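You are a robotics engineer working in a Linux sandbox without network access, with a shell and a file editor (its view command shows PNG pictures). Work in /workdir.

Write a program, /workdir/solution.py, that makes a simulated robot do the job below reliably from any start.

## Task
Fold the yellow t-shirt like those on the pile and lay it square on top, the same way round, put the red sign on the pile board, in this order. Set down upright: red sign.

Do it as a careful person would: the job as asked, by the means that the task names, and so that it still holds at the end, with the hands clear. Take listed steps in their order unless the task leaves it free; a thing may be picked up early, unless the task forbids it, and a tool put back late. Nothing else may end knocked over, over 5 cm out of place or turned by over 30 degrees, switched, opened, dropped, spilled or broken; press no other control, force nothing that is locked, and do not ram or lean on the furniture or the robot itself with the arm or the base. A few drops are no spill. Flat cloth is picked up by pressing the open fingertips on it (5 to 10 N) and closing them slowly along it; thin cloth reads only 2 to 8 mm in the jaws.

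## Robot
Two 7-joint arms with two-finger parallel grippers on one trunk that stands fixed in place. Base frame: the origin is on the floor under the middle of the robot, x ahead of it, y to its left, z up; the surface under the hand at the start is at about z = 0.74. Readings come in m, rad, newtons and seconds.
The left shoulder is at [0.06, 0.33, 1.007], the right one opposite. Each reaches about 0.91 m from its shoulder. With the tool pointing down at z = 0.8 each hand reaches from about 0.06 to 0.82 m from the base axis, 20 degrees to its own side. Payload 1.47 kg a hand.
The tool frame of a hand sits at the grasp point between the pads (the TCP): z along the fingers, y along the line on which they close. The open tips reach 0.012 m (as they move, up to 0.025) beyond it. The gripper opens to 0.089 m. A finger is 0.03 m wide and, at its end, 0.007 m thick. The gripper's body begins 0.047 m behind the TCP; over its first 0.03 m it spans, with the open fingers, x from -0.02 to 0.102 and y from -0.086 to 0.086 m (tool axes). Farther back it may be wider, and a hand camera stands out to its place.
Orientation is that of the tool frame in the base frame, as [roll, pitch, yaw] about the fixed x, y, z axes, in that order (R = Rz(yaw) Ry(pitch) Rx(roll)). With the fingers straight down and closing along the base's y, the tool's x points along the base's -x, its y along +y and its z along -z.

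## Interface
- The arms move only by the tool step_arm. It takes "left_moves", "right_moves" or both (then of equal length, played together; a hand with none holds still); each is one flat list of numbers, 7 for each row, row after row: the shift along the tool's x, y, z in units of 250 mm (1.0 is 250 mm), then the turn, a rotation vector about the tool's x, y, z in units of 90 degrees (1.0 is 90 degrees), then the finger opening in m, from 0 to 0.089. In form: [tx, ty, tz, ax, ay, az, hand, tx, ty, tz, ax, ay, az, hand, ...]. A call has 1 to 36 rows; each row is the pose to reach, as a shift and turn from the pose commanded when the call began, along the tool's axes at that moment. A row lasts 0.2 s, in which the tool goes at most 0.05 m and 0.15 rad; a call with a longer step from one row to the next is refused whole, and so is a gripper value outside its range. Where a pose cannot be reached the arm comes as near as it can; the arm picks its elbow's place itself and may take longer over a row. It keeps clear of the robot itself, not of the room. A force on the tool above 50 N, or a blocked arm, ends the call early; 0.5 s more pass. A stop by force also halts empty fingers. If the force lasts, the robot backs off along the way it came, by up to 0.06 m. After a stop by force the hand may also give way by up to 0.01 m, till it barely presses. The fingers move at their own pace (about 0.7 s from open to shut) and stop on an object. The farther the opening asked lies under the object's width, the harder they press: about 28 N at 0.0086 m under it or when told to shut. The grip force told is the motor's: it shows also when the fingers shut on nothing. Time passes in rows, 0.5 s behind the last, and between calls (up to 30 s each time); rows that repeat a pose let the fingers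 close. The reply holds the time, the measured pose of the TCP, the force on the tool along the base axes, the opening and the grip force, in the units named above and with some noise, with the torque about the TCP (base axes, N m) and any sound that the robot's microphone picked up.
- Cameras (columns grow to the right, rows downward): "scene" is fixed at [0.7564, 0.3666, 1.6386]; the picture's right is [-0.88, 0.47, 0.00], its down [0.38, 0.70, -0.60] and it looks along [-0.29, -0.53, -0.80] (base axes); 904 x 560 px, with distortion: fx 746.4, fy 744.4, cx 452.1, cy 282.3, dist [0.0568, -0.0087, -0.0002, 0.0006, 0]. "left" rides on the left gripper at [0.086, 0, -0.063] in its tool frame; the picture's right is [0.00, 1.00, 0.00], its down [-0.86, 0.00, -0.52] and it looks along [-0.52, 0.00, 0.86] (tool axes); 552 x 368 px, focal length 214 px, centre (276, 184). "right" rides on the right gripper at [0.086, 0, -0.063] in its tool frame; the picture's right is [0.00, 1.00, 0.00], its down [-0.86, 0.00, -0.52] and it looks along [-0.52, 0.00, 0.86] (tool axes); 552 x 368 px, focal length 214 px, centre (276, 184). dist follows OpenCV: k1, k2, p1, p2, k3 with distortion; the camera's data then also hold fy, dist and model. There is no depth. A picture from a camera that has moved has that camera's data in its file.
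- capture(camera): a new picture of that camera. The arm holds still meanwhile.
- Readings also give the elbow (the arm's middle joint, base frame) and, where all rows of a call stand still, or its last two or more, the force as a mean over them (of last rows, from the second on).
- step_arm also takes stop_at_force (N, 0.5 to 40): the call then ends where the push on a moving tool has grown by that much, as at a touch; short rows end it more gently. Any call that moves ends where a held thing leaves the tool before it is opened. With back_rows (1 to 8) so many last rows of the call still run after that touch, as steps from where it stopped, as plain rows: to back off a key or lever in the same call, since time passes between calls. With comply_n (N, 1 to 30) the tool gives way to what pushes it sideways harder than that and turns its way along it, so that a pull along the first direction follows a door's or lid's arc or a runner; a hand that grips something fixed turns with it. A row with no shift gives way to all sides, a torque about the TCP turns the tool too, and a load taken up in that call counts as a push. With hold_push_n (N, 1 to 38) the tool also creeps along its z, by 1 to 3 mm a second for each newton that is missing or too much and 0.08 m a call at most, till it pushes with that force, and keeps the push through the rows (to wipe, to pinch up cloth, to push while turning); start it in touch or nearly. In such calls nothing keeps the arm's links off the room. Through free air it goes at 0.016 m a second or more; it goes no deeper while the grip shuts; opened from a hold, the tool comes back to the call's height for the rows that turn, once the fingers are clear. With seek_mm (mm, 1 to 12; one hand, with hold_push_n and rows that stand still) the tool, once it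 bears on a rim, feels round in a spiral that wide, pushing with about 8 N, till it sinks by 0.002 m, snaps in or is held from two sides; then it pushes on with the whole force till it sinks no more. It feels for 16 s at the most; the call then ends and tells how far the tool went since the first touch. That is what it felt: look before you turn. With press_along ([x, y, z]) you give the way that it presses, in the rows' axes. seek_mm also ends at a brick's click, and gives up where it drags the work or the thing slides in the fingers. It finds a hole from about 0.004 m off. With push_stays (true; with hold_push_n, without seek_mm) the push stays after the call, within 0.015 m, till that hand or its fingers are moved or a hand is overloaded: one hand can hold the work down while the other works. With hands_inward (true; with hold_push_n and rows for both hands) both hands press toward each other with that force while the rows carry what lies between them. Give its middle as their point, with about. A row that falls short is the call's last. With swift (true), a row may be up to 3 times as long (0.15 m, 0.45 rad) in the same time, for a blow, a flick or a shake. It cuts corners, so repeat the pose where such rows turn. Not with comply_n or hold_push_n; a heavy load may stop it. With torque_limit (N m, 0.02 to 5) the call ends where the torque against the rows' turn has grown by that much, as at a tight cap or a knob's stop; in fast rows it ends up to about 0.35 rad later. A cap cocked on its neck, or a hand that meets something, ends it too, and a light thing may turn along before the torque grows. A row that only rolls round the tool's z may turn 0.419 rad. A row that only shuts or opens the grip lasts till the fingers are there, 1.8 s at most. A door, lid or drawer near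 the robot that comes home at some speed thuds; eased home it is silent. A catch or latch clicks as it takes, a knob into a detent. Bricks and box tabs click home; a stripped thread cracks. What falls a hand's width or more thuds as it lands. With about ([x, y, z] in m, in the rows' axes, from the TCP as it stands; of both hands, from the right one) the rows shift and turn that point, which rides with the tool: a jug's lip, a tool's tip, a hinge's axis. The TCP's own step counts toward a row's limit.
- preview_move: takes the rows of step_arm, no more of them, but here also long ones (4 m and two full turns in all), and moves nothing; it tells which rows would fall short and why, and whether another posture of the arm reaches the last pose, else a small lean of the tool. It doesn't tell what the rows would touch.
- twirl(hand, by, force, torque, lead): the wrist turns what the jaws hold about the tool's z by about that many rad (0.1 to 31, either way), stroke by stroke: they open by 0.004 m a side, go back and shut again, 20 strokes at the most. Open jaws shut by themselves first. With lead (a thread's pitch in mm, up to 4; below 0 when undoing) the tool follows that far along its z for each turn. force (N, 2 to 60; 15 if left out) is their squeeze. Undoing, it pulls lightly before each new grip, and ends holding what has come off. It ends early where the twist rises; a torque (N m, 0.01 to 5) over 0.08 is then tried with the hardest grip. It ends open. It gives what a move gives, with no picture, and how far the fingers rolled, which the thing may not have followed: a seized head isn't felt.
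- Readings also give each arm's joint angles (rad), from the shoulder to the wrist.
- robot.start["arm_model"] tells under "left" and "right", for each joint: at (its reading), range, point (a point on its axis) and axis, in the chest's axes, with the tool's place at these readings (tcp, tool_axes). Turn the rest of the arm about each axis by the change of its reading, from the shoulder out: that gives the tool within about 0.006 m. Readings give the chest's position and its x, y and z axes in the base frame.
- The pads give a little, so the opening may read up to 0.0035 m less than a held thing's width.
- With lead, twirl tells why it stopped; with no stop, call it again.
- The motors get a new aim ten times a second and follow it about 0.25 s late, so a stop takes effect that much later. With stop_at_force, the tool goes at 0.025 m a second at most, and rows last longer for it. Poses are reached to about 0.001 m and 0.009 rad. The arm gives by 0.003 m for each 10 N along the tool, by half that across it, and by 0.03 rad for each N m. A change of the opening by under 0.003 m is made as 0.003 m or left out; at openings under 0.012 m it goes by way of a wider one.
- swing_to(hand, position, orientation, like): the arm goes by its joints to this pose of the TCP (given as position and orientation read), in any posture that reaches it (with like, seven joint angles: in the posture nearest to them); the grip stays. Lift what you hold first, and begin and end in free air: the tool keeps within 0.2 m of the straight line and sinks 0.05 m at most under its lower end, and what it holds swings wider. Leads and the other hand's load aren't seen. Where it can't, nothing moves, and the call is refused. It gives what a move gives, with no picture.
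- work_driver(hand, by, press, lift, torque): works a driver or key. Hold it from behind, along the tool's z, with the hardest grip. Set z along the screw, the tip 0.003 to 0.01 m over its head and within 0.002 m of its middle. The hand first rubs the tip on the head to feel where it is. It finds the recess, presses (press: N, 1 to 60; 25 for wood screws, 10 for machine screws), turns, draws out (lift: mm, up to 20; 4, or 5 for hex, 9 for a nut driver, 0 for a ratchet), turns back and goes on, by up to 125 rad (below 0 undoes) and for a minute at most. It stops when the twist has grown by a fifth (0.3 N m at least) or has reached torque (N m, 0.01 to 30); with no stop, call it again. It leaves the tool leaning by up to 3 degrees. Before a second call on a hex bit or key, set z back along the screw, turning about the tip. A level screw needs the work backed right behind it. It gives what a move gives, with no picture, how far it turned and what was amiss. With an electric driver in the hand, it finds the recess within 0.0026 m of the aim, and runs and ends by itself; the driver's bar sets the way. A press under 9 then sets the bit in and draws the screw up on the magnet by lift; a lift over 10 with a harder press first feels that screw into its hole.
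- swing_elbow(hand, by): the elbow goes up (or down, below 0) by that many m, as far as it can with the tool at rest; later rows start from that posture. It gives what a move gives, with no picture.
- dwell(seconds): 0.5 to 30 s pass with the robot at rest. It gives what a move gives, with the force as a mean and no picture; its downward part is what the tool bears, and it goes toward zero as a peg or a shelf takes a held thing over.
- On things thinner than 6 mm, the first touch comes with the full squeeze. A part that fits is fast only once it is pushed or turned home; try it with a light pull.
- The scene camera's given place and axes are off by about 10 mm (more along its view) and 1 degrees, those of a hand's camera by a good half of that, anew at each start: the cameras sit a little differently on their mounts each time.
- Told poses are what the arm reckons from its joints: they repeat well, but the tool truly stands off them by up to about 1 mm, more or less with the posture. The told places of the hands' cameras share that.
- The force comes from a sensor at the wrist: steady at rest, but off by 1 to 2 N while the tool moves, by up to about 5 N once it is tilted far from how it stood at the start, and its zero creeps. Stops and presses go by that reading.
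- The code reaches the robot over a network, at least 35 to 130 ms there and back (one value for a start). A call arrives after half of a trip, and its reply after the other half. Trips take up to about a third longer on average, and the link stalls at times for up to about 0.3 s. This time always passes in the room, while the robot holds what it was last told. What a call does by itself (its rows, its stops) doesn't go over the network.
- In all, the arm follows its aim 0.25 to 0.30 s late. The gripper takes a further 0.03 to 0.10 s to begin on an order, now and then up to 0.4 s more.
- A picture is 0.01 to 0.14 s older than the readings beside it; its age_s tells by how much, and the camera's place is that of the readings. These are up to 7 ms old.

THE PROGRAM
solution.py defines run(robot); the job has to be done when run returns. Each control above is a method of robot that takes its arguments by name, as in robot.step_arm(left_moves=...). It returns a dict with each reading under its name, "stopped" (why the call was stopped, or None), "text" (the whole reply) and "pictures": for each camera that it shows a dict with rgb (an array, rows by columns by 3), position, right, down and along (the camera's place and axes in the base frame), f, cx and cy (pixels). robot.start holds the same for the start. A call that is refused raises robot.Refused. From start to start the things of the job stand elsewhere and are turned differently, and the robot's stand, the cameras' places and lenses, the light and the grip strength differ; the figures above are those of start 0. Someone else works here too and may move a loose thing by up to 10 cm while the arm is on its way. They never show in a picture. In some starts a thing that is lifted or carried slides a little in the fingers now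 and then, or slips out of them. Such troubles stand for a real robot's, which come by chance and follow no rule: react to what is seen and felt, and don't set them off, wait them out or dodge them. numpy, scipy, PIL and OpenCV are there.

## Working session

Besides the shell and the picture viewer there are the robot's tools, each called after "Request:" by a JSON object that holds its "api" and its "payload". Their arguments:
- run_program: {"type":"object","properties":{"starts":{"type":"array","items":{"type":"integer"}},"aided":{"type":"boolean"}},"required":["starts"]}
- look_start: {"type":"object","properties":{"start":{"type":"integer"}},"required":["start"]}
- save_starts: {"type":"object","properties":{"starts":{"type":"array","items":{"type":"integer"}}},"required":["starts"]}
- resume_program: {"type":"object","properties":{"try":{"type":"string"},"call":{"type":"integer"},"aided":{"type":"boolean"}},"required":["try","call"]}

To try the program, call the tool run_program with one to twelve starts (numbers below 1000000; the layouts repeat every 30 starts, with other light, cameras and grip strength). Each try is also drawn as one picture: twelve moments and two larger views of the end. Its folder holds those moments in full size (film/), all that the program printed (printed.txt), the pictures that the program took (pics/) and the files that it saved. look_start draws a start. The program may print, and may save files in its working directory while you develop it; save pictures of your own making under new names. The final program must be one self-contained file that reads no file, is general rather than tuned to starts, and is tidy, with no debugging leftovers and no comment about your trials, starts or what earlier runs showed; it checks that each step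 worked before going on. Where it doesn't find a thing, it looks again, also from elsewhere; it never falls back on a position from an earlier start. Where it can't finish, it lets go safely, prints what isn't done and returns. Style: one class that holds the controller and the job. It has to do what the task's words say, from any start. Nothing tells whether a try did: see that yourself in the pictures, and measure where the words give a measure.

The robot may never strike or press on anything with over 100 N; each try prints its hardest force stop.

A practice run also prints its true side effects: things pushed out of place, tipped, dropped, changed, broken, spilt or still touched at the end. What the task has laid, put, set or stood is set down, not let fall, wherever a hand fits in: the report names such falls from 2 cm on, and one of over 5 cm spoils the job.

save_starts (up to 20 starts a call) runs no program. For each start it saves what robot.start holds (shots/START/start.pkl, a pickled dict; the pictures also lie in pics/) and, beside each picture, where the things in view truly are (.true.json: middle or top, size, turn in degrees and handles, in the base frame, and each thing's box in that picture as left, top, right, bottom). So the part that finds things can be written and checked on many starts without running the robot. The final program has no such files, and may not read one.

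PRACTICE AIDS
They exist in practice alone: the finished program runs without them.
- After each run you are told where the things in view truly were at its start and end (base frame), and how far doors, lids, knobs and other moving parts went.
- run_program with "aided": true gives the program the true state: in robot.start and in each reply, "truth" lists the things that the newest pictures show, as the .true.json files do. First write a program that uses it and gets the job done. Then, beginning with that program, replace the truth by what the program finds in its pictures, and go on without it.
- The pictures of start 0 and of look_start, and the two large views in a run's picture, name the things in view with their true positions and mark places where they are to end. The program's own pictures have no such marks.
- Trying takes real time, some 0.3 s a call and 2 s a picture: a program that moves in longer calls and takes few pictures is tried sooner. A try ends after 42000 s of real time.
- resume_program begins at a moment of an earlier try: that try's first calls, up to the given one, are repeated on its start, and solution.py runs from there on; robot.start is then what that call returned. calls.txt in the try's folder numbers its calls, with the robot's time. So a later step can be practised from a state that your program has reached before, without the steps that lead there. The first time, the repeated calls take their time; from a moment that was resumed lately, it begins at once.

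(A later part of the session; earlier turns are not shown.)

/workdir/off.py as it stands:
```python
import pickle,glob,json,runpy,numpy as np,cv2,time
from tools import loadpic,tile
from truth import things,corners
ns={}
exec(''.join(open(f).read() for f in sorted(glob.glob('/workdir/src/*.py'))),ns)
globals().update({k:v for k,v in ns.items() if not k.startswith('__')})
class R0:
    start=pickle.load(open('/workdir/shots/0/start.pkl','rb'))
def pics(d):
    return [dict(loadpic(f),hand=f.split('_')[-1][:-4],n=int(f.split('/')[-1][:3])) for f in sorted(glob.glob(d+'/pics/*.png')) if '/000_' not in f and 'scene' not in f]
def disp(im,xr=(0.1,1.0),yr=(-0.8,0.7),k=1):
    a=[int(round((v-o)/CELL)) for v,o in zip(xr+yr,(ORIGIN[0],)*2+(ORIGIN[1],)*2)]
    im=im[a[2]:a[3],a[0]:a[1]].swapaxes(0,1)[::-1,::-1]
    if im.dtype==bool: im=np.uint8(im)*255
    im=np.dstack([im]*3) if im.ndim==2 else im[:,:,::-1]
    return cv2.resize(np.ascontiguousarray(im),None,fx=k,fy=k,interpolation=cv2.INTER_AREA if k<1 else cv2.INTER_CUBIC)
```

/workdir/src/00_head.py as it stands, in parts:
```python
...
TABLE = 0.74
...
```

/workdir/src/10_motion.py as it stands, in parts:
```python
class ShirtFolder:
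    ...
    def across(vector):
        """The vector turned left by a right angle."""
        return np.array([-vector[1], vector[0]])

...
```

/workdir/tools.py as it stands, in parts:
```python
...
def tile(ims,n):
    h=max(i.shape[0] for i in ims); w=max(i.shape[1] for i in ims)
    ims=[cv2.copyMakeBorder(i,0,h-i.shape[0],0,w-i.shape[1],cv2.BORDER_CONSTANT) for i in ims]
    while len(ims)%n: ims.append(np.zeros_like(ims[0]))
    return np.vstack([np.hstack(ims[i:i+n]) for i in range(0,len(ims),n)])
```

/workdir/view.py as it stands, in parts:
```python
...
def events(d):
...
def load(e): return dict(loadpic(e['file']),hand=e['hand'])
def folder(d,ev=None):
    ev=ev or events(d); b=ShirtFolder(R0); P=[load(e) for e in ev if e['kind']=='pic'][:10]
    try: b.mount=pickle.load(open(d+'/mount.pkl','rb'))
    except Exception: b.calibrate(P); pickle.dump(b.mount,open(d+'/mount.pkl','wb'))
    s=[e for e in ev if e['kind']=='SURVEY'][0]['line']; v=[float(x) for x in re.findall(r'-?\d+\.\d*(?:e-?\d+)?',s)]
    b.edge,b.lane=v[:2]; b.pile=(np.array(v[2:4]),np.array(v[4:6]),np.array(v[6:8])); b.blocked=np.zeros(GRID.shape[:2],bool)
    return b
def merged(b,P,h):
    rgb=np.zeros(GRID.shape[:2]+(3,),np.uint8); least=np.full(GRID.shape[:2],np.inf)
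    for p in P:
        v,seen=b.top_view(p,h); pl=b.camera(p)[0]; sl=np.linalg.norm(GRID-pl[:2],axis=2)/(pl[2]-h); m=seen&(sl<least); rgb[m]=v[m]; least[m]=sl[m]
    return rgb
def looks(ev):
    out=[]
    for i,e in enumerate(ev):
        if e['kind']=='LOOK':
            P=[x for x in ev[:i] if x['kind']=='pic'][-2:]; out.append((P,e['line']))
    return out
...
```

View /workdir/v/a.png

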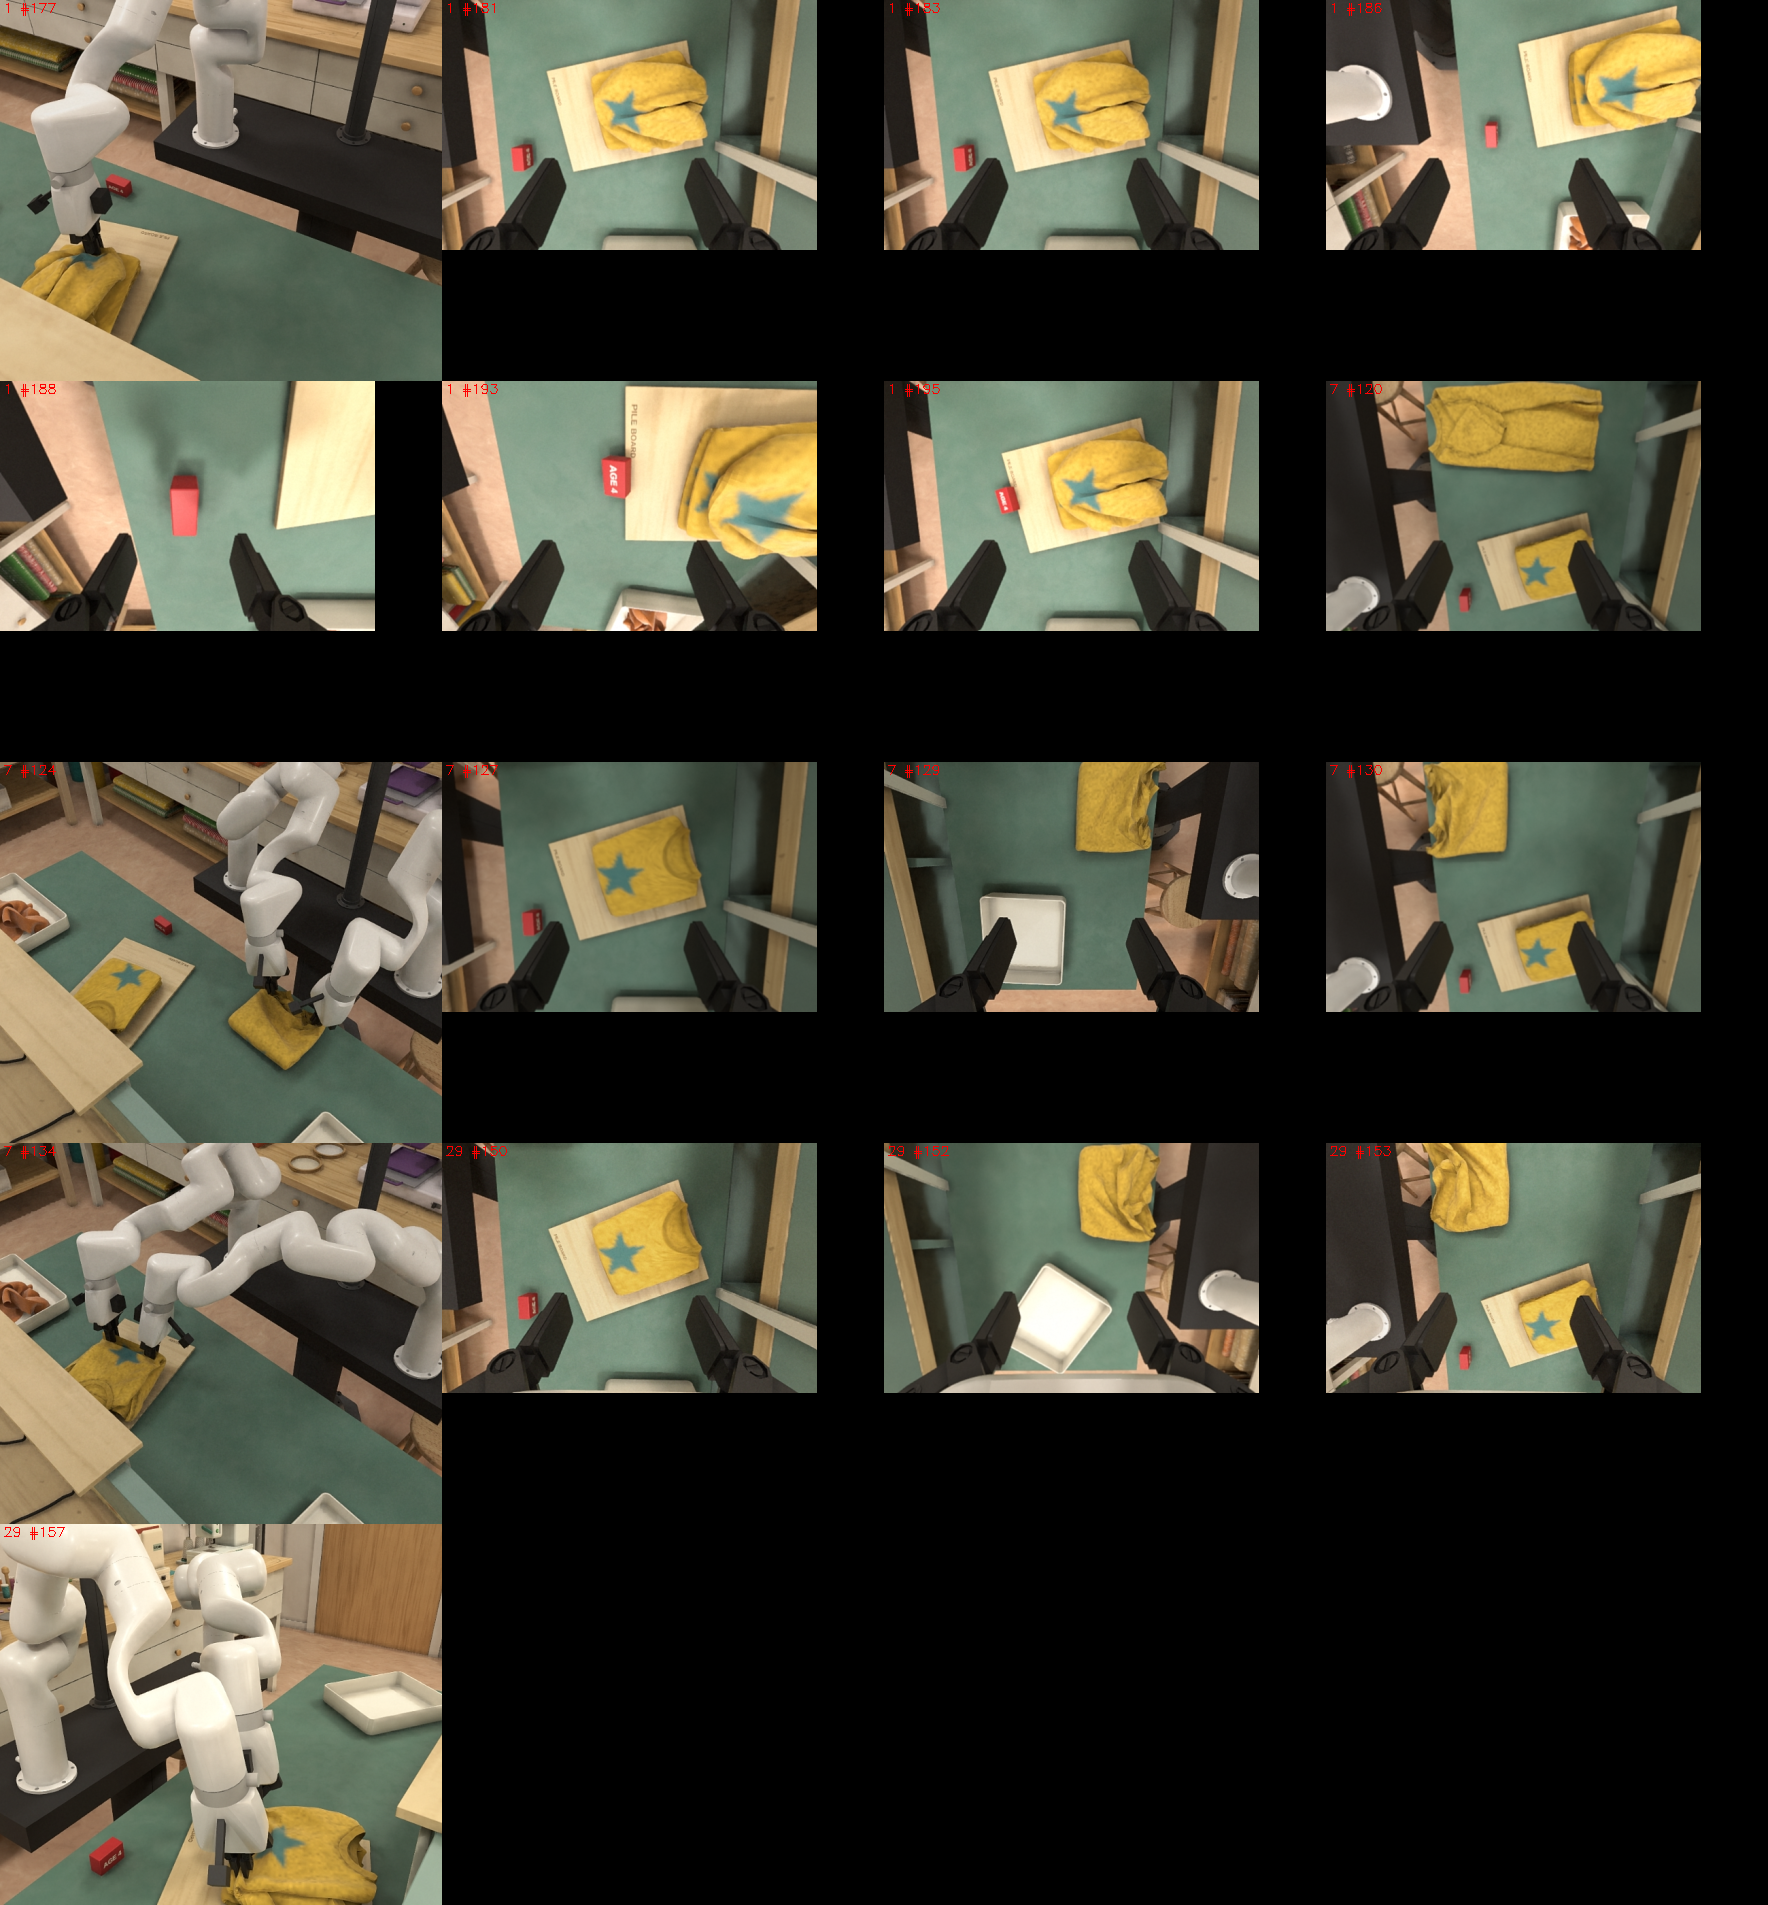

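```bash
cd /workdir && cat > tr.py <<'E'
from view import *
run=sys.argv[1]
for a in sys.argv[2:]:
    n,lo=a.split(':'); d=f'runs/{run}_start{n}'; ev=events(d); b=folder(d,ev); last=None
    for e in ev:
        if e['kind']=='FIT': v=[float(x) for x in re.findall(r'-?\d+\.\d*',e['line'])]; c,ax=np.array(v[:2]),np.array([np.cos(v[2]),np.sin(v[2])])
        if e['kind']=='pic' and e['n']>=int(lo) and e['truth'] and e['truth']!=last:
            last=e['truth']; P=np.array(last[0]+[last[1]])
            on=np.linalg.norm(P[4,:2]-b.pile[0])<0.18
            o,x=(b.pile[0]+b.pile[1]*0.109,-b.pile[1]) if on else (c,ax)
            print(n,'#%d'%e['n'],'pile' if on else 'tabl',' '.join('%s(%4d %4d %3d)'%(k,1e3*(p[:2]-o)@x,1e3*(p[:2]-o)@b.across(x),1e3*(p[2]-TABLE)) for k,p in zip(('h0','h1','c0','c1','n'),P)),last[3])
E
python tr.py 009 7:78 14:140 29:140; cat > a.py <<'E'
from view import *
ims=[]
for n,k in ((7,119),(7,129),(14,149),(14,159)):
    d=f'runs/009_start{n}'; ev=events(d); b=folder(d,ev); P=[P for P,l in looks(ev) if P[0]['n']==k][0]; y=P[0]['truth'][1][1]
    ims.append(disp(merged(b,[load(p) for p in P],TABLE+0.012),(b.edge-.03,b.edge+.47),(y-.14,y+.14),2.2))
im=cv2.imread('runs/009_start7/film.png'); print(im.shape)
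cv2.imwrite('v/a.png',tile([tile(ims,4),cv2.resize(im[int(im.shape[0]*0.58):],None,fx=1240/im.shape[1],fy=1240/im.shape[1],interpolation=cv2.INTER_AREA)],1))
E
python a.py
```

```text
7 #78 tabl h0( 421  147   2) h1( 423 -159   7) c0(  88 -246   8) c1( 111  231   7) n(  11   -3   2) 0.761
7 #86 tabl h0( 435  100  18) h1( 437 -150   7) c0( 103 -244   8) c1( 115  -34  18) n(  20   -3   2) 0.773
7 #89 tabl h0( 435  101  18) h1( 437 -150   7) c0( 103 -244   8) c1( 120  -44  14) n(  20   -3   2) 0.77
7 #94 tabl h0( 435   69  16) h1( 437 -150   7) c0( 103 -244   8) c1( 120  -44  14) n(  20   -3   2) 0.77
7 #97 tabl h0( 436   46  12) h1( 437 -150   7) c0( 103 -244   8) c1( 120  -43  14) n(  20   -3   2) 0.773
7 #105 tabl h0( 436   47  12) h1( 430  -98   7) c0(  98   43  12) c1( 121  -37  16) n(  20   -3   2) 0.773
7 #108 tabl h0( 436   47  12) h1( 430  -98   8) c0( 101   52  14) c1( 121  -41  14) n(  20   -3   2) 0.773
7 #113 tabl h0( 438   50  11) h1( 419  -80  18) c0( 115   46  15) c1( 123  -43  13) n(  21   -3   2) 0.774
7 #116 tabl h0( 438   50  11) h1( 430  -81  13) c0( 115   46  15) c1( 123  -43  13) n(  21   -3   2) 0.771
7 #124 tabl h0(  51   46  27) h1(  47  -80  27) c0( 112   45  15) c1( 119  -44  12) n(  20   -3   2) 0.784
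7 #127 tabl h0(  29   49  39) h1( -14  -96  10) c0( 112   45  15) c1( 119  -44  12) n(  20   -3   2) 0.781
7 #134 pile h0(   6 -109  27) h1(  13  119  41) c0( 101  -45  56) c1( 111   27  60) n(   5    0  55) 0.826
7 #138 pile h0(   6 -109  23) h1(  13  120  37) c0( 101  -45  56) c1( 114   28  59) n(   7    0  56) 0.82
14 #143 tabl h0( 444   70  21) h1( 423  -76  14) c0( 105   47  17) c1( 124  -25   9) n(  17    1   2) 0.768
14 #146 tabl h0( 444   70  21) h1( 426  -74  13) c0( 105   47  17) c1( 124  -25   9) n(  17    1   2) 0.768
14 #154 tabl h0(  37   67  25) h1(  39  -72  23) c0( 102   48  14) c1( 119  -26   8) n(  15    2   2) 0.786
14 #157 tabl h0(  12   73  21) h1( -12  -86   3) c0( 102   48  15) c1( 120  -26   8) n(  15    2   2) 0.784
14 #164 pile h0( -15  -68  49) h1(  40   64  52) c0(  80  -34  79) c1( 114   35  76) n(   4   34  57) 0.838
14 #168 pile h0( -15  -69  48) h1(  40   64  52) c0(  79  -36  78) c1( 112   36  77) n(   4   33  54) 0.837
29 #140 tabl h0( 433   84  12) h1( 396 -100   1) c0( 117   58  17) c1( 136   -2  12) n(  37   -6   2) 0.779
29 #147 tabl h0(  43   80  27) h1(  43  -80  12) c0( 110   59  14) c1( 134   -2  12) n(  36   -6   2) 0.79
29 #150 tabl h0(  -2   79   0) h1(  35  -86  17) c0( 111   58  14) c1( 134   -2  12) n(  36   -6   2) 0.791
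29 #157 pile h0(  21 -102  21) h1(  43   95  34) c0(  83  -42  57) c1(  98    3  67) n(  15  -14  54) 0.825
29 #161 pile h0(  21  -98  16) h1(  44   97  33) c0(  83  -43  56) c1( 104    4  65) n(  24   -9  54) 0.823
(1000, 1280, 3)
```

View /workdir/v/a.png

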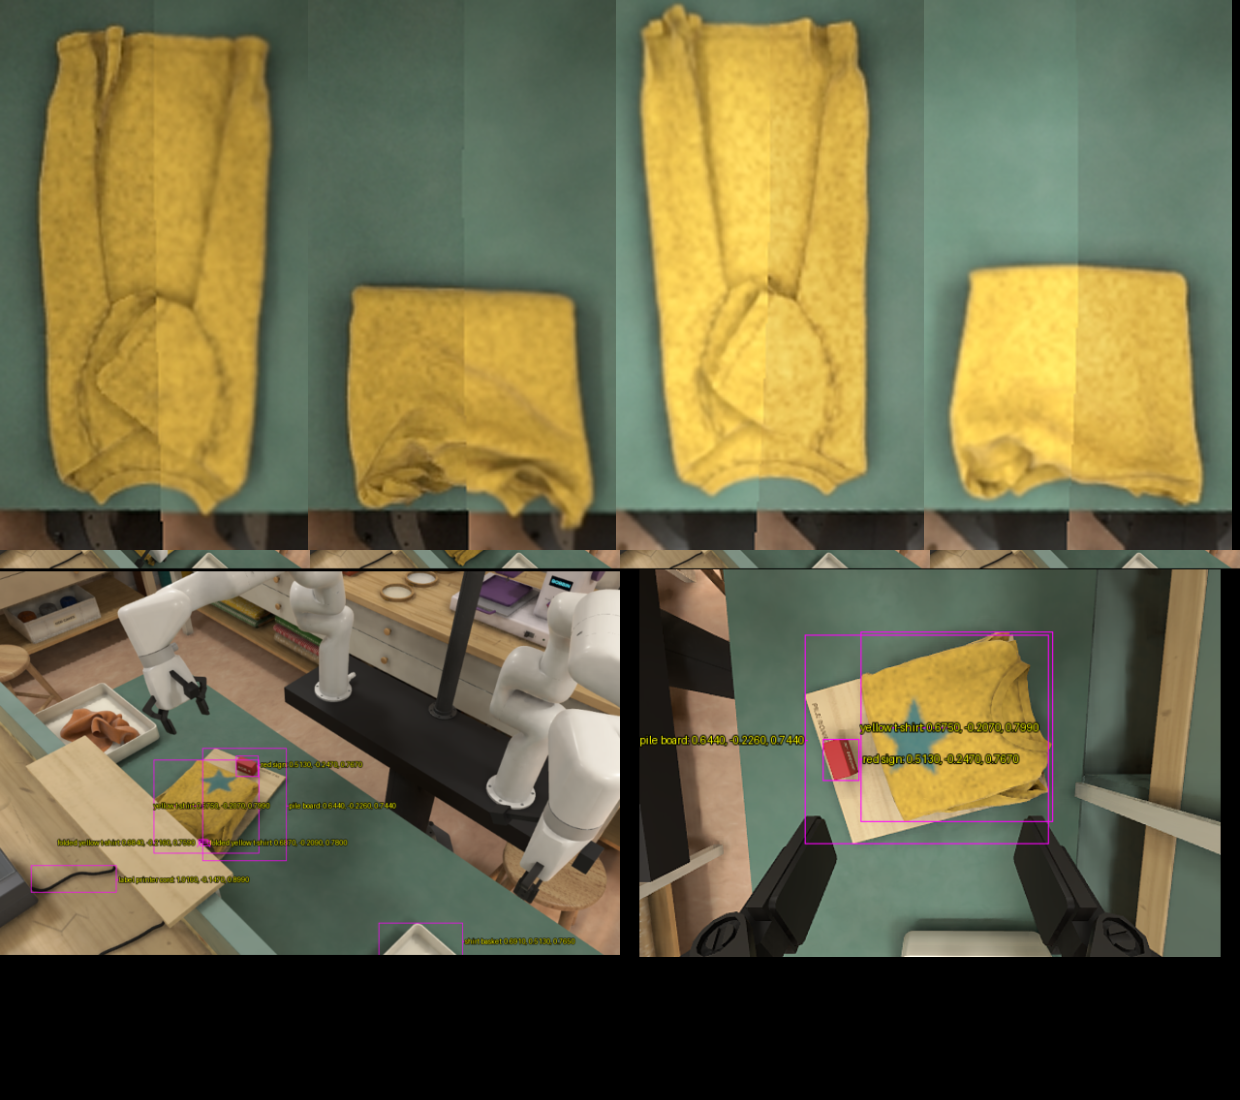

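```bash
cd /workdir && ls && wc -l src/*.py dev*.py && cat src/00_head.py src/10_motion.py
```

```text
a.py
b.py
base.py
build.sh
dev.py
dev_log.py
e.py
fin.py
kin.py
lib.py
mock.py
mock2.py
off.py
pics
q.py
runs
shots
show.py
sm.py
solution.py
src
start0
starts.py
tools.py
tr.py
truth.py
v
view.py
   37 src/00_head.py
  161 src/10_motion.py
  130 src/20_vision.py
  147 src/30_table.py
  289 src/40_cloth.py
   18 src/50_job.py
   47 dev.py
   25 dev_log.py
  854 total
"""Fold the loose t-shirt, lay it on the pile and stand the red sign on the pile board."""

import itertools

import cv2
import numpy as np
from scipy.optimize import least_squares, minimize
from scipy.spatial.transform import Rotation

LEFT, RIGHT = HANDS = ("left", "right")
SIDE = {LEFT: 1, RIGHT: -1}
SHOULDER = {hand: np.array([0.06, SIDE[hand] * 0.33, 1.007]) for hand in HANDS}
KEEP = np.nan

TABLE = 0.74
PILE_TOP = TABLE + 0.05
TIP = 0.025  # from the TCP to the fingertips
WIDE = 0.089
POSTURE = [0.1, -0.3, 0.0, 1.8, 0.0, 1.0, -1.4]  # elbow up, wrist in mid range
# Balls (x, y, z, radius) that enclose a hand, in tool axes.
HULL = np.array([
    [0, 0.02, 0.005, 0.016], [0, -0.02, 0.005, 0.016], [0, 0.04, -0.035, 0.025],
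    [0, -0.04, -0.035, 0.025], [0.075, 0, -0.075, 0.035], [0, 0, -0.1, 0.055],
    [0, 0, -0.16, 0.055], [0, 0, -0.23, 0.055],
])

# Top views are maps of the table: columns run along x, rows along y.
CELL = 0.002
ORIGIN = np.array([0.1, -0.8])
GRID = ORIGIN + CELL * np.dstack(np.meshgrid(np.arange(450), np.arange(750)))

# Half the outline of the flat shirt: (down from the collar, out from the middle).
NECK, CUFF, CUFF_LOW = (0.012, 0.064), (0.113, 0.257), (0.2, 0.2)
ARMPIT, HEM = (0.183, 0.162), (0.435, 0.162)
OUTLINE = [(0.018, 0.02), (0.0, 0.054), NECK, (0.044, 0.137), CUFF, CUFF_LOW, ARMPIT, HEM]
TRUNK = OUTLINE[:3] + [(0.03, 0.09), (0.21, 0.162), HEM]


class ShirtFolder:
    """Drives both arms through the job.

    A pose is [x, y, z, yaw, lean x, lean y, opening] of the fingertips. The yaw is in degrees
    and mirrored between the hands: at 0 the camera faces the robot, at 90 the other hand.
    The lean tips the fingers from straight down toward +x and +y, in degrees.
    """

    def __init__(self, robot):
        self.robot = robot
        self.reading = robot.start
        self.pose = {hand: self.aim((0, 0), 0, 90, (0, 0), WIDE) for hand in HANDS}
        self.mount = {hand: np.zeros(6) for hand in HANDS}
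        self.edge = self.lane = None  # the table's near edge (x), the middle of its free part (y)
        self.blocked = self.pile = None
        self.note(robot.start)

    # ---- Geometry ----

    @staticmethod
    def aim(xy=(KEEP, KEEP), z=KEEP, yaw=KEEP, lean=(KEEP, KEEP), grip=KEEP):
        """A pose in which whatever is left out stays as it is."""
        return np.array([xy[0], xy[1], z, yaw, lean[0], lean[1], grip], float)

    @staticmethod
    def unit(vector):
        return np.asarray(vector, float) / max(np.linalg.norm(vector), 1e-9)

    @staticmethod
    def across(vector):
        """The vector turned left by a right angle."""
        return np.array([-vector[1], vector[0]])

    @staticmethod
    def toe(hand, degrees, ahead=0):
        """The lean that tips the fingers toward the other hand."""
        return ahead, -SIDE[hand] * degrees

    @staticmethod
    def yaw_for(hand, closing, near):
        """The yaw nearest to a given one at which the jaws close along a direction."""
        yaw = SIDE[hand] * (np.degrees(np.arctan2(closing[1], closing[0])) - 90)
        return np.clip(near + (yaw - near + 90) % 180 - 90, 0, 305)

    @staticmethod
    def tool(hand, pose):
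        """The TCP and the tool's rotation at a pose."""
        lean = Rotation.from_rotvec([pose[5], -pose[4], 0], degrees=True)
        turn = lean * Rotation.from_euler("yz", [180, SIDE[hand] * pose[3]], degrees=True)
        return pose[:3] - turn.apply([0, 0, TIP]), turn

    def reaches(self, hand, pose):
        tcp, turn = self.tool(hand, pose)
        along = turn.apply([0, 0, 1])
        arm = tcp - SHOULDER[hand]
        wrist = arm - 0.247 * along - 0.076 * self.unit(arm - (arm @ along) * along)
        return np.linalg.norm(wrist) < 0.638

    def within_reach(self, hand, pose):
        """The pose, leant away from the shoulder as far as it takes, or else drawn in."""
        pose = pose.copy()
        arm = pose[:3] - SHOULDER[hand]
        outward = self.unit(arm[:2])
        stretched = outward * (np.degrees(np.arccos(-self.unit(arm)[2])) - 16)
        for _ in range(150):
            if self.reaches(hand, pose):
                break
            if np.linalg.norm(stretched - pose[4:6]) > 2:
                pose[4:6] += 2 * self.unit(stretched - pose[4:6])
            else:
                pose[:2] -= 0.003 * outward
        return pose

    def clearance(self, poses):
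        balls = []
        for hand in HANDS:
            tcp, turn = self.tool(hand, poses[hand])
            balls.append(tcp + turn.apply(HULL[:, :3]))
        apart = np.linalg.norm(balls[0][:, None] - balls[1], axis=2)
        return (apart - HULL[:, 3, None] - HULL[:, 3]).min()

    # ---- Motion ----

    def note(self, reply):
        """Take the hands' poses from a reply; the openings stay as they were ordered."""
        self.reading = reply
        for hand, pose in self.pose.items():
            turn = Rotation.from_euler("xyz", reply[hand + "_orientation"])
            along = turn.apply([0, 0, 1])
            lean = self.unit(along[:2]) * np.degrees(np.arccos(np.clip(-along[2], -1, 1)))
            upright = Rotation.from_rotvec([-lean[1], lean[0], 0], degrees=True) * turn
            ahead = upright.apply([-1, 0, 0])
            yaw = SIDE[hand] * np.degrees(np.arctan2(ahead[1], ahead[0]))
            pose[:3] = reply[hand + "_position"] + TIP * along
            pose[3] += (yaw - pose[3] + 180) % 360 - 180
            pose[4:6] = lean

    def plan(self, steps):
        """Rows through the steps; a step maps hands to poses and may set "pace" and "rows"."""
        rows = [{hand: pose.copy() for hand, pose in self.pose.items()}]
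        for step in steps:
            start, change = rows[-1], {}
            count = step.get("rows", 1)
            for hand in HANDS:
                goal = step.get(hand, start[hand])
                goal = np.where(np.isnan(goal), start[hand], goal)
                change[hand] = (self.within_reach(hand, goal) if hand in step else goal) - start[hand]
                way = np.linalg.norm(change[hand][:3]) / step.get("pace", 0.045)
                turn = (abs(change[hand][3]) + np.linalg.norm(change[hand][4:6])) / 8
                count = max(count, int(np.ceil(max(way, turn))))
            for share in np.arange(1, count + 1) / count:
                rows.append({hand: start[hand] + share * change[hand] for hand in HANDS})
        return rows[1:]

    def move(self, *steps, **options):
        """Move through the steps and tell whether the hands arrived."""
        hands = [hand for hand in HANDS if any(hand in step for step in steps)]
        rows = self.plan(steps)
        if min(map(self.clearance, rows)) < min(0, self.clearance(self.pose) - 0.002):
            raise RuntimeError("the hands would meet")
        for first in range(0, len(rows), 36):
            part = rows[first:first + 36]
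            moves = {}
            for hand in hands:
                tcp, turn = self.tool(hand, self.pose[hand])
                flat = moves[hand + "_moves"] = []
                for row in part:
                    to_tcp, to_turn = self.tool(hand, row[hand])
                    flat += list(turn.inv().apply(to_tcp - tcp) / 0.25)
                    flat += list((turn.inv() * to_turn).as_rotvec() / (np.pi / 2))
                    flat.append(min(max(row[hand][6], 0.0), WIDE))
            reply = self.robot.step_arm(**moves, **options)
            self.pose = {hand: pose.copy() for hand, pose in part[-1].items()}
            self.note(reply)
            short = max(np.linalg.norm(self.pose[hand][:3] - part[-1][hand][:3]) for hand in hands)
            if reply["stopped"] or (short > 0.01 and "hold_push_n" not in options):
                return False
        return True

    def swing_home(self, hand):
        """Bring an arm into its working posture."""
        home = self.aim((0.42, SIDE[hand] * 0.3), 1.08, 90, (0, 0), self.pose[hand][6])
        tcp, turn = self.tool(hand, home)
        reply = self.robot.swing_to(hand=hand, position=tcp.tolist(), like=POSTURE,
                                    orientation=turn.as_euler("xyz").tolist())
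        self.pose[hand] = home
        self.note(reply)

    def holds(self, hand):
        return self.pose[hand][6] < 0.001 and self.reading[hand + "_width"] > 0.0008

    def carry(self, *steps, **options):
        """Move with something in the hands, which has to stay there."""
        loaded = [hand for hand in HANDS if self.holds(hand)]
        if not self.move(*steps, **options) or not all(map(self.holds, loaded)):
            raise RuntimeError("the load slipped or the arm was stopped")

    def rest(self, hand):
        return self.aim((self.edge + 0.16, self.lane + SIDE[hand] * 0.38), 1.03, 90, (0, 0), WIDE)
```

```bash
cd /workdir && cat src/20_vision.py src/30_table.py
```

```text
    # ---- Pictures ----

    def snap(self, hand):
        return dict(self.robot.capture(camera=hand)["pictures"][hand], hand=hand)

    def camera(self, picture, mount=None):
        """Where a picture was taken from, and its axes as columns."""
        mount = self.mount[picture["hand"]] if mount is None else mount
        axes = np.column_stack([picture["right"], picture["down"], picture["along"]])
        place = picture["position"] + axes @ mount[:3]
        return place, axes @ Rotation.from_rotvec(mount[3:]).as_matrix()

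    def top_view(self, picture, height):
        """The picture laid onto a level plane, and the cells that it shows past the fingers."""
        place, axes = self.camera(picture)
        rays = (GRID - place[:2]) @ axes[:2] + (height - place[2]) * axes[2]
        depth = np.maximum(rays[..., 2], 1e-3)
        column = (picture["cx"] - 0.5 + picture["f"] * rays[..., 0] / depth).astype(np.float32)
        row = (picture["cy"] - 0.5 + picture["f"] * rays[..., 1] / depth).astype(np.float32)
        rgb = np.asarray(picture["rgb"], np.uint8)
        aside = np.abs(column - picture["cx"])
        fingers = (row > 200) & (aside > 62) & (aside < row - 60)
        seen = (aside < rgb.shape[1] / 2 - 2) & (row > 1) & (row < 305) & ~fingers
        return cv2.remap(rgb, column, row, cv2.INTER_LINEAR, borderMode=cv2.BORDER_REPLICATE), seen

    def calibrate(self, pictures):
        """Find how the cameras sit on their mounts: rays to the same spot have to cross."""
        height = TABLE + 0.03
        sift = cv2.SIFT_create(contrastThreshold=0.01)
        features = []
        for picture in pictures:
            rgb, seen = self.top_view(picture, height)
            grey = cv2.cvtColor(rgb, cv2.COLOR_RGB2GRAY)
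            points = sift.detect(grey, cv2.erode(np.uint8(seen), np.ones((7, 7))))
            points = list({point.pt: point for point in points}.values())
            for point in points:
                point.angle = 0
            points, looks = sift.compute(grey, points)
            spots = ORIGIN + CELL * np.array([point.pt for point in points]).reshape(-1, 2)
            place, axes = self.camera(picture)
            rays = (np.column_stack([spots, np.full(len(spots), height)]) - place) @ axes
            features.append((spots, rays / np.linalg.norm(rays, axis=1, keepdims=True), looks))
        pairs = []
        for a, b in itertools.combinations(range(len(pictures)), 2):
            if min(len(features[a][0]), len(features[b][0])) < 10:
                continue
            matches = cv2.BFMatcher().knnMatch(features[a][2], features[b][2], k=2)
            found = [(best.queryIdx, best.trainIdx) for best, other in matches
                     if best.distance < 0.7 * other.distance]
            i, j = np.array(found, int).reshape(-1, 2).T
            near = np.linalg.norm(features[a][0][i] - features[b][0][j], axis=1) < 0.08
            pairs.append((a, b, features[a][1][i[near]], features[b][1][j[near]]))
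        spread = np.tile([0.005] * 3 + [0.01] * 3, 2)

        def misses(values):
            mounts = dict(zip(HANDS, (values * spread).reshape(2, 6)))
            cameras = [self.camera(picture, mounts[picture["hand"]]) for picture in pictures]
            gaps = [0.3 * values]
            for a, b, rays_a, rays_b in pairs:
                across = np.cross(rays_a @ cameras[a][1].T, rays_b @ cameras[b][1].T)
                across /= np.maximum(np.linalg.norm(across, axis=1, keepdims=True), 0.1)
                gaps.append(across @ (cameras[a][0] - cameras[b][0]) / 0.001)
            return np.concatenate(gaps)

        values = np.zeros(12)
        for scale in (3.0, 0.7):
            values = least_squares(misses, values, loss="cauchy", f_scale=scale).x
        self.mount = dict(zip(HANDS, (values * spread).reshape(2, 6)))

    def colours(self, pictures, height):
        """Colour masks of a level plane, each cell from the picture that sees it steepest."""
        rgb = np.zeros(GRID.shape[:2] + (3,), np.float32)
        least = np.full(GRID.shape[:2], np.inf)
        for picture in pictures:
            view, seen = self.top_view(picture, height)
            place = self.camera(picture)[0]
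            slant = np.linalg.norm(GRID - place[:2], axis=2) / (place[2] - height)
            steeper = seen & (slant < least)
            rgb[steeper], least[steeper] = view[steeper], slant[steeper]
        red, green, blue = np.moveaxis(cv2.GaussianBlur(rgb, (0, 0), 0.7) + 4, 2, 0)
        warmth, yellowness = (red - green) / (red + green), (green - blue) / (green + blue)
        seen = np.isfinite(least)
        return {
            "seen": seen,
            "yellow": seen & (yellowness > 0.29) & (warmth > -0.05) & (warmth < 0.22),
            "green": seen & (warmth < -0.05) & (yellowness < 0.25) & (green > 30),
            "red": seen & (warmth > 0.25) & (yellowness < 0.14) & (red > 55),
        }

    # ---- Masks ----

    @staticmethod
    def distance(mask):
        """Each cell's distance from a mask."""
        return CELL * cv2.distanceTransform(np.uint8(~mask), cv2.DIST_L2, 5)

    @staticmethod
    def area(mask):
        return np.count_nonzero(mask) * CELL ** 2

    @staticmethod
    def polygon(corners):
        mask = np.zeros(GRID.shape[:2], np.uint8)
        cv2.fillPoly(mask, [np.int32(np.round(16 * (corners - ORIGIN) / CELL))], 1, shift=4)
        return mask > 0

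    @staticmethod
    def cell(point):
        index = np.round((point - ORIGIN) / CELL).astype(int)[::-1]
        return tuple(np.clip(index, 0, np.array(GRID.shape[:2]) - 1))

    def blobs(self, mask, least_area):
        """A mask's separate parts with their holes filled, the largest first."""
        mask = cv2.morphologyEx(np.uint8(mask), cv2.MORPH_OPEN, np.ones((3, 3)))
        contours = cv2.findContours(mask, cv2.RETR_EXTERNAL, cv2.CHAIN_APPROX_SIMPLE)[0]
        return [self.polygon(ORIGIN + CELL * contour[:, 0])
                for contour in sorted(contours, key=cv2.contourArea, reverse=True)
                if cv2.contourArea(contour) * CELL ** 2 > least_area]

    def rectangle(self, mask):
        """The middle, the long axis, and the length and width of the rectangle round a mask."""
        middle, size, angle = cv2.minAreaRect(np.float32(GRID[mask]))
        axis = np.array([np.cos(np.radians(angle)), np.sin(np.radians(angle))])
        axis = axis if size[0] > size[1] else self.across(axis)
        return np.array(middle), axis, np.array(sorted(size, reverse=True))

    def local(self, origin, axis):
        """Each cell's place along an axis and to the left of it."""
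        return (GRID - origin) @ axis, (GRID - origin) @ self.across(axis)

    # ---- The table ----

    def survey(self):
        """Look round: calibrate the cameras, and find the table's edge, the pile and room to work."""
        for hand in (RIGHT, LEFT):
            self.swing_home(hand)
        pictures = []
        for x, y, z, yaw, ahead, toe in [
            (0.48, 0.18, 1.0, 30, -10, 10), (0.55, 0.25, 1.03, 90, 10, 30),
            (0.52, 0.17, 1.0, 200, 25, 0), (0.56, 0.15, 0.98, 270, 10, -5),
            (0.55, 0.36, 1.03, 130, 5, 15),
        ]:
            self.move({hand: self.aim((x, SIDE[hand] * y), z, yaw, self.toe(hand, toe, ahead), WIDE)
                       for hand in HANDS})
            pictures += [self.snap(hand) for hand in HANDS]
        self.calibrate(pictures)
        view = self.colours(pictures, TABLE)
        top = view["green"][np.abs(GRID[:, 0, 1]) < 0.35].mean(axis=0) > 0.4
        yellow = self.blobs(view["yellow"] & (GRID[..., 0] < GRID[0, top.argmax(), 0] + 0.6), 0.015)
        if not top.any() or len(yellow) < 2:
            raise RuntimeError("the table with its shirts isn't in sight")
        self.edge = GRID[0, top.argmax(), 0]
        pile = min(yellow, key=lambda blob: view["green"][self.distance(blob) < 0.02].mean())
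        self.pile = self.rectangle(pile)
        self.blocked = np.zeros(GRID.shape[:2], bool)
        self.map_room(view)
        self.measure_pile()

    def map_room(self, view):
        """Mark what stands on the table, and find the middle of the widest free lane."""
        loose = view["yellow"] & ~self.on_pile(0.03) | view["red"]
        shown = view["seen"] & (self.distance(loose) > 0.015)
        things = cv2.morphologyEx(np.uint8(shown & ~view["green"]), cv2.MORPH_OPEN, np.ones((4, 4)))
        self.blocked[shown] = things[shown]
        self.blocked &= np.abs(GRID[..., 0] - self.edge - 0.265) < 0.255
        closed = self.blocked[:, GRID[0, :, 0] < self.edge + 0.46].any(axis=1)
        room = self.distance((closed | (np.abs(GRID[:, 0, 1]) > 0.45))[:, None])
        self.lane = GRID[room.argmax(), 0, 1]

    def over_pile(self):
        """A picture from straight above the pile."""
        self.move({RIGHT: self.aim(self.pile[0] - [0.04, 0.05], 0.99, 90, self.toe(RIGHT, 25), WIDE)})
        return self.snap(RIGHT)

    def measure_pile(self):
        """The pile's middle, the direction of its collars, and its length and width."""
        view = self.colours([self.over_pile()], PILE_TOP - 0.01)
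        near = self.blobs(view["yellow"] & (np.linalg.norm(GRID - self.pile[0], axis=2) < 0.2), 0.018)
        if not near:
            raise RuntimeError("the pile isn't in sight")
        middle, axis, size = self.pile = self.rectangle(near[0])
        chest = GRID[self.on_pile(-0.02) & view["green"]]
        collar = middle - chest.mean(axis=0) if len(chest) else middle
        self.pile = middle, axis * np.sign(axis @ collar), size

    def on_pile(self, margin):
        middle, axis, size = self.pile
        along, aside = self.local(middle, axis)
        return (np.abs(along) < size[0] / 2 + margin) & (np.abs(aside) < size[1] / 2 + margin)

    def find_shirt(self, view, least_area=0.008):
        loose = np.uint8(view["yellow"] & ~self.on_pile(0.025))
        blobs = self.blobs(cv2.morphologyEx(loose, cv2.MORPH_CLOSE, np.ones((5, 5))), least_area)
        return blobs[0] if blobs else None

    def look(self, height=0.004):
        """The shirt's mask from above, and whether the print on its chest shows."""
        for shift in (0, 0.2, -0.2):
            self.move({hand: self.aim((self.edge + 0.22, self.lane + shift + SIDE[hand] * 0.17), 1.04,
                                      90, self.toe(hand, 20), WIDE) for hand in HANDS})
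            view = self.colours([self.snap(hand) for hand in HANDS], TABLE + height)
            shirt = self.find_shirt(view)
            if shirt is not None:
                self.map_room(view)
                return shirt, self.area(shirt & view["green"]) > 0.0006
        raise RuntimeError("the shirt isn't in sight")

    # ---- The sign ----

    def see_sign(self):
        """The sign's middle and long axis in a new picture of the right hand, or None."""
        red = self.colours([self.snap(RIGHT)], TABLE + 0.022)["red"]
        blobs = self.blobs(red & (np.abs(GRID[..., 0] - self.edge - 0.27) < 0.29), 0.0006)
        return self.rectangle(blobs[0])[:2] if blobs else None

    def search_sign(self):
        self.move({RIGHT: self.aim(z=max(self.pose[RIGHT][2], 0.93)), LEFT: self.rest(LEFT)})
        for x, y in ((0.12, -0.36), (0.12, -0.58), (0.12, -0.1), (0.32, -0.4), (0.3, -0.05)):
            self.move({RIGHT: self.aim((self.edge + x, y), 1.0, 90, self.toe(RIGHT, 15), WIDE)})
            sign = self.see_sign()
            if sign is not None:
                return sign
        raise RuntimeError("the sign isn't in sight")

    def take_sign(self):
        sign = None
        for _ in range(8):
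            middle, axis = sign or self.search_sign()
            hover = self.aim(middle, TABLE + 0.07, self.yaw_for(RIGHT, self.across(axis), 100), (0, 0), 0.07)
            self.move({RIGHT: hover + [0, 0, 0.06, 0, 0, 0, 0]}, {RIGHT: hover})
            sign = self.see_sign()
            if sign is None or np.linalg.norm(sign[0] - middle) > 0.006 or abs(sign[1] @ axis) < 0.99:
                continue
            if self.move({RIGHT: self.aim(z=TABLE + 0.013)}, stop_at_force=6):
                self.move({RIGHT: self.aim(grip=0), "rows": 2})
                if 0.015 < self.reading["right_width"] < 0.045:
                    return
            self.move({RIGHT: self.aim(grip=0.07)}, {RIGHT: self.aim(z=TABLE + 0.13)})
            sign = None
        raise RuntimeError("the sign couldn't be picked up")

    def move_sign(self, spot, axis):
        """Carry the sign low over the table to a spot, and set it down there."""
        self.take_sign()
        yaw = self.yaw_for(RIGHT, self.across(axis), 100)
        way = [(self.edge + 0.06, self.pose[RIGHT][1]), (self.edge + 0.06, spot[1]), spot]
        steps = [{RIGHT: self.aim(xy, yaw=yaw), "pace": 0.02} for xy in way]
        if self.move({RIGHT: self.aim(z=TABLE + 0.031)}, *steps) and self.holds(RIGHT):
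            self.move({RIGHT: self.aim(z=TABLE + 0.008)}, stop_at_force=4)
        self.move({RIGHT: self.aim(grip=0.045), "rows": 2},
                  {RIGHT: self.aim(z=TABLE + 0.1), "pace": 0.025}, {RIGHT: self.aim(z=TABLE + 0.15, grip=WIDE)})
        sign = self.see_sign()
        return sign is not None and np.linalg.norm(sign[0] - spot) < 0.02

    def park_sign(self):
        """Get the sign out of the way of the sleeves."""
        free = (self.distance(self.blocked) > 0.07) & (GRID[..., 1] < self.lane - 0.44)
        spots = GRID[free & (np.abs(GRID[..., 0] - self.edge - 0.08) < 0.025)]
        if len(spots):
            spot = spots[np.linalg.norm(spots - [self.edge + 0.07, self.lane - 0.5], axis=1).argmin()]
            any(self.move_sign(spot, np.array([0, 1])) for _ in range(3))

    def place_sign(self):
        """Stand the sign on the bare part of the board."""
        for _ in range(4):
            view = self.colours([self.over_pile()], TABLE + 0.009)
            boards = self.blobs(view["seen"] & ~view["green"] & self.on_pile(0.13), 0.04)
            if not boards:
                continue
            middle, axis, _ = self.pile
            room = np.minimum(self.distance(~boards[0]), self.distance(view["yellow"]) - 0.02)
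            along, aside = self.local(middle, axis)
            room = np.where((np.abs(aside) < 0.02) & (along < 0) & ~self.on_pile(0), room, 0)
            if room.max() > 0.015 and self.move_sign(GRID.reshape(-1, 2)[room.argmax()], self.across(axis)):
                return
        raise RuntimeError("the sign doesn't stand on the board")
```

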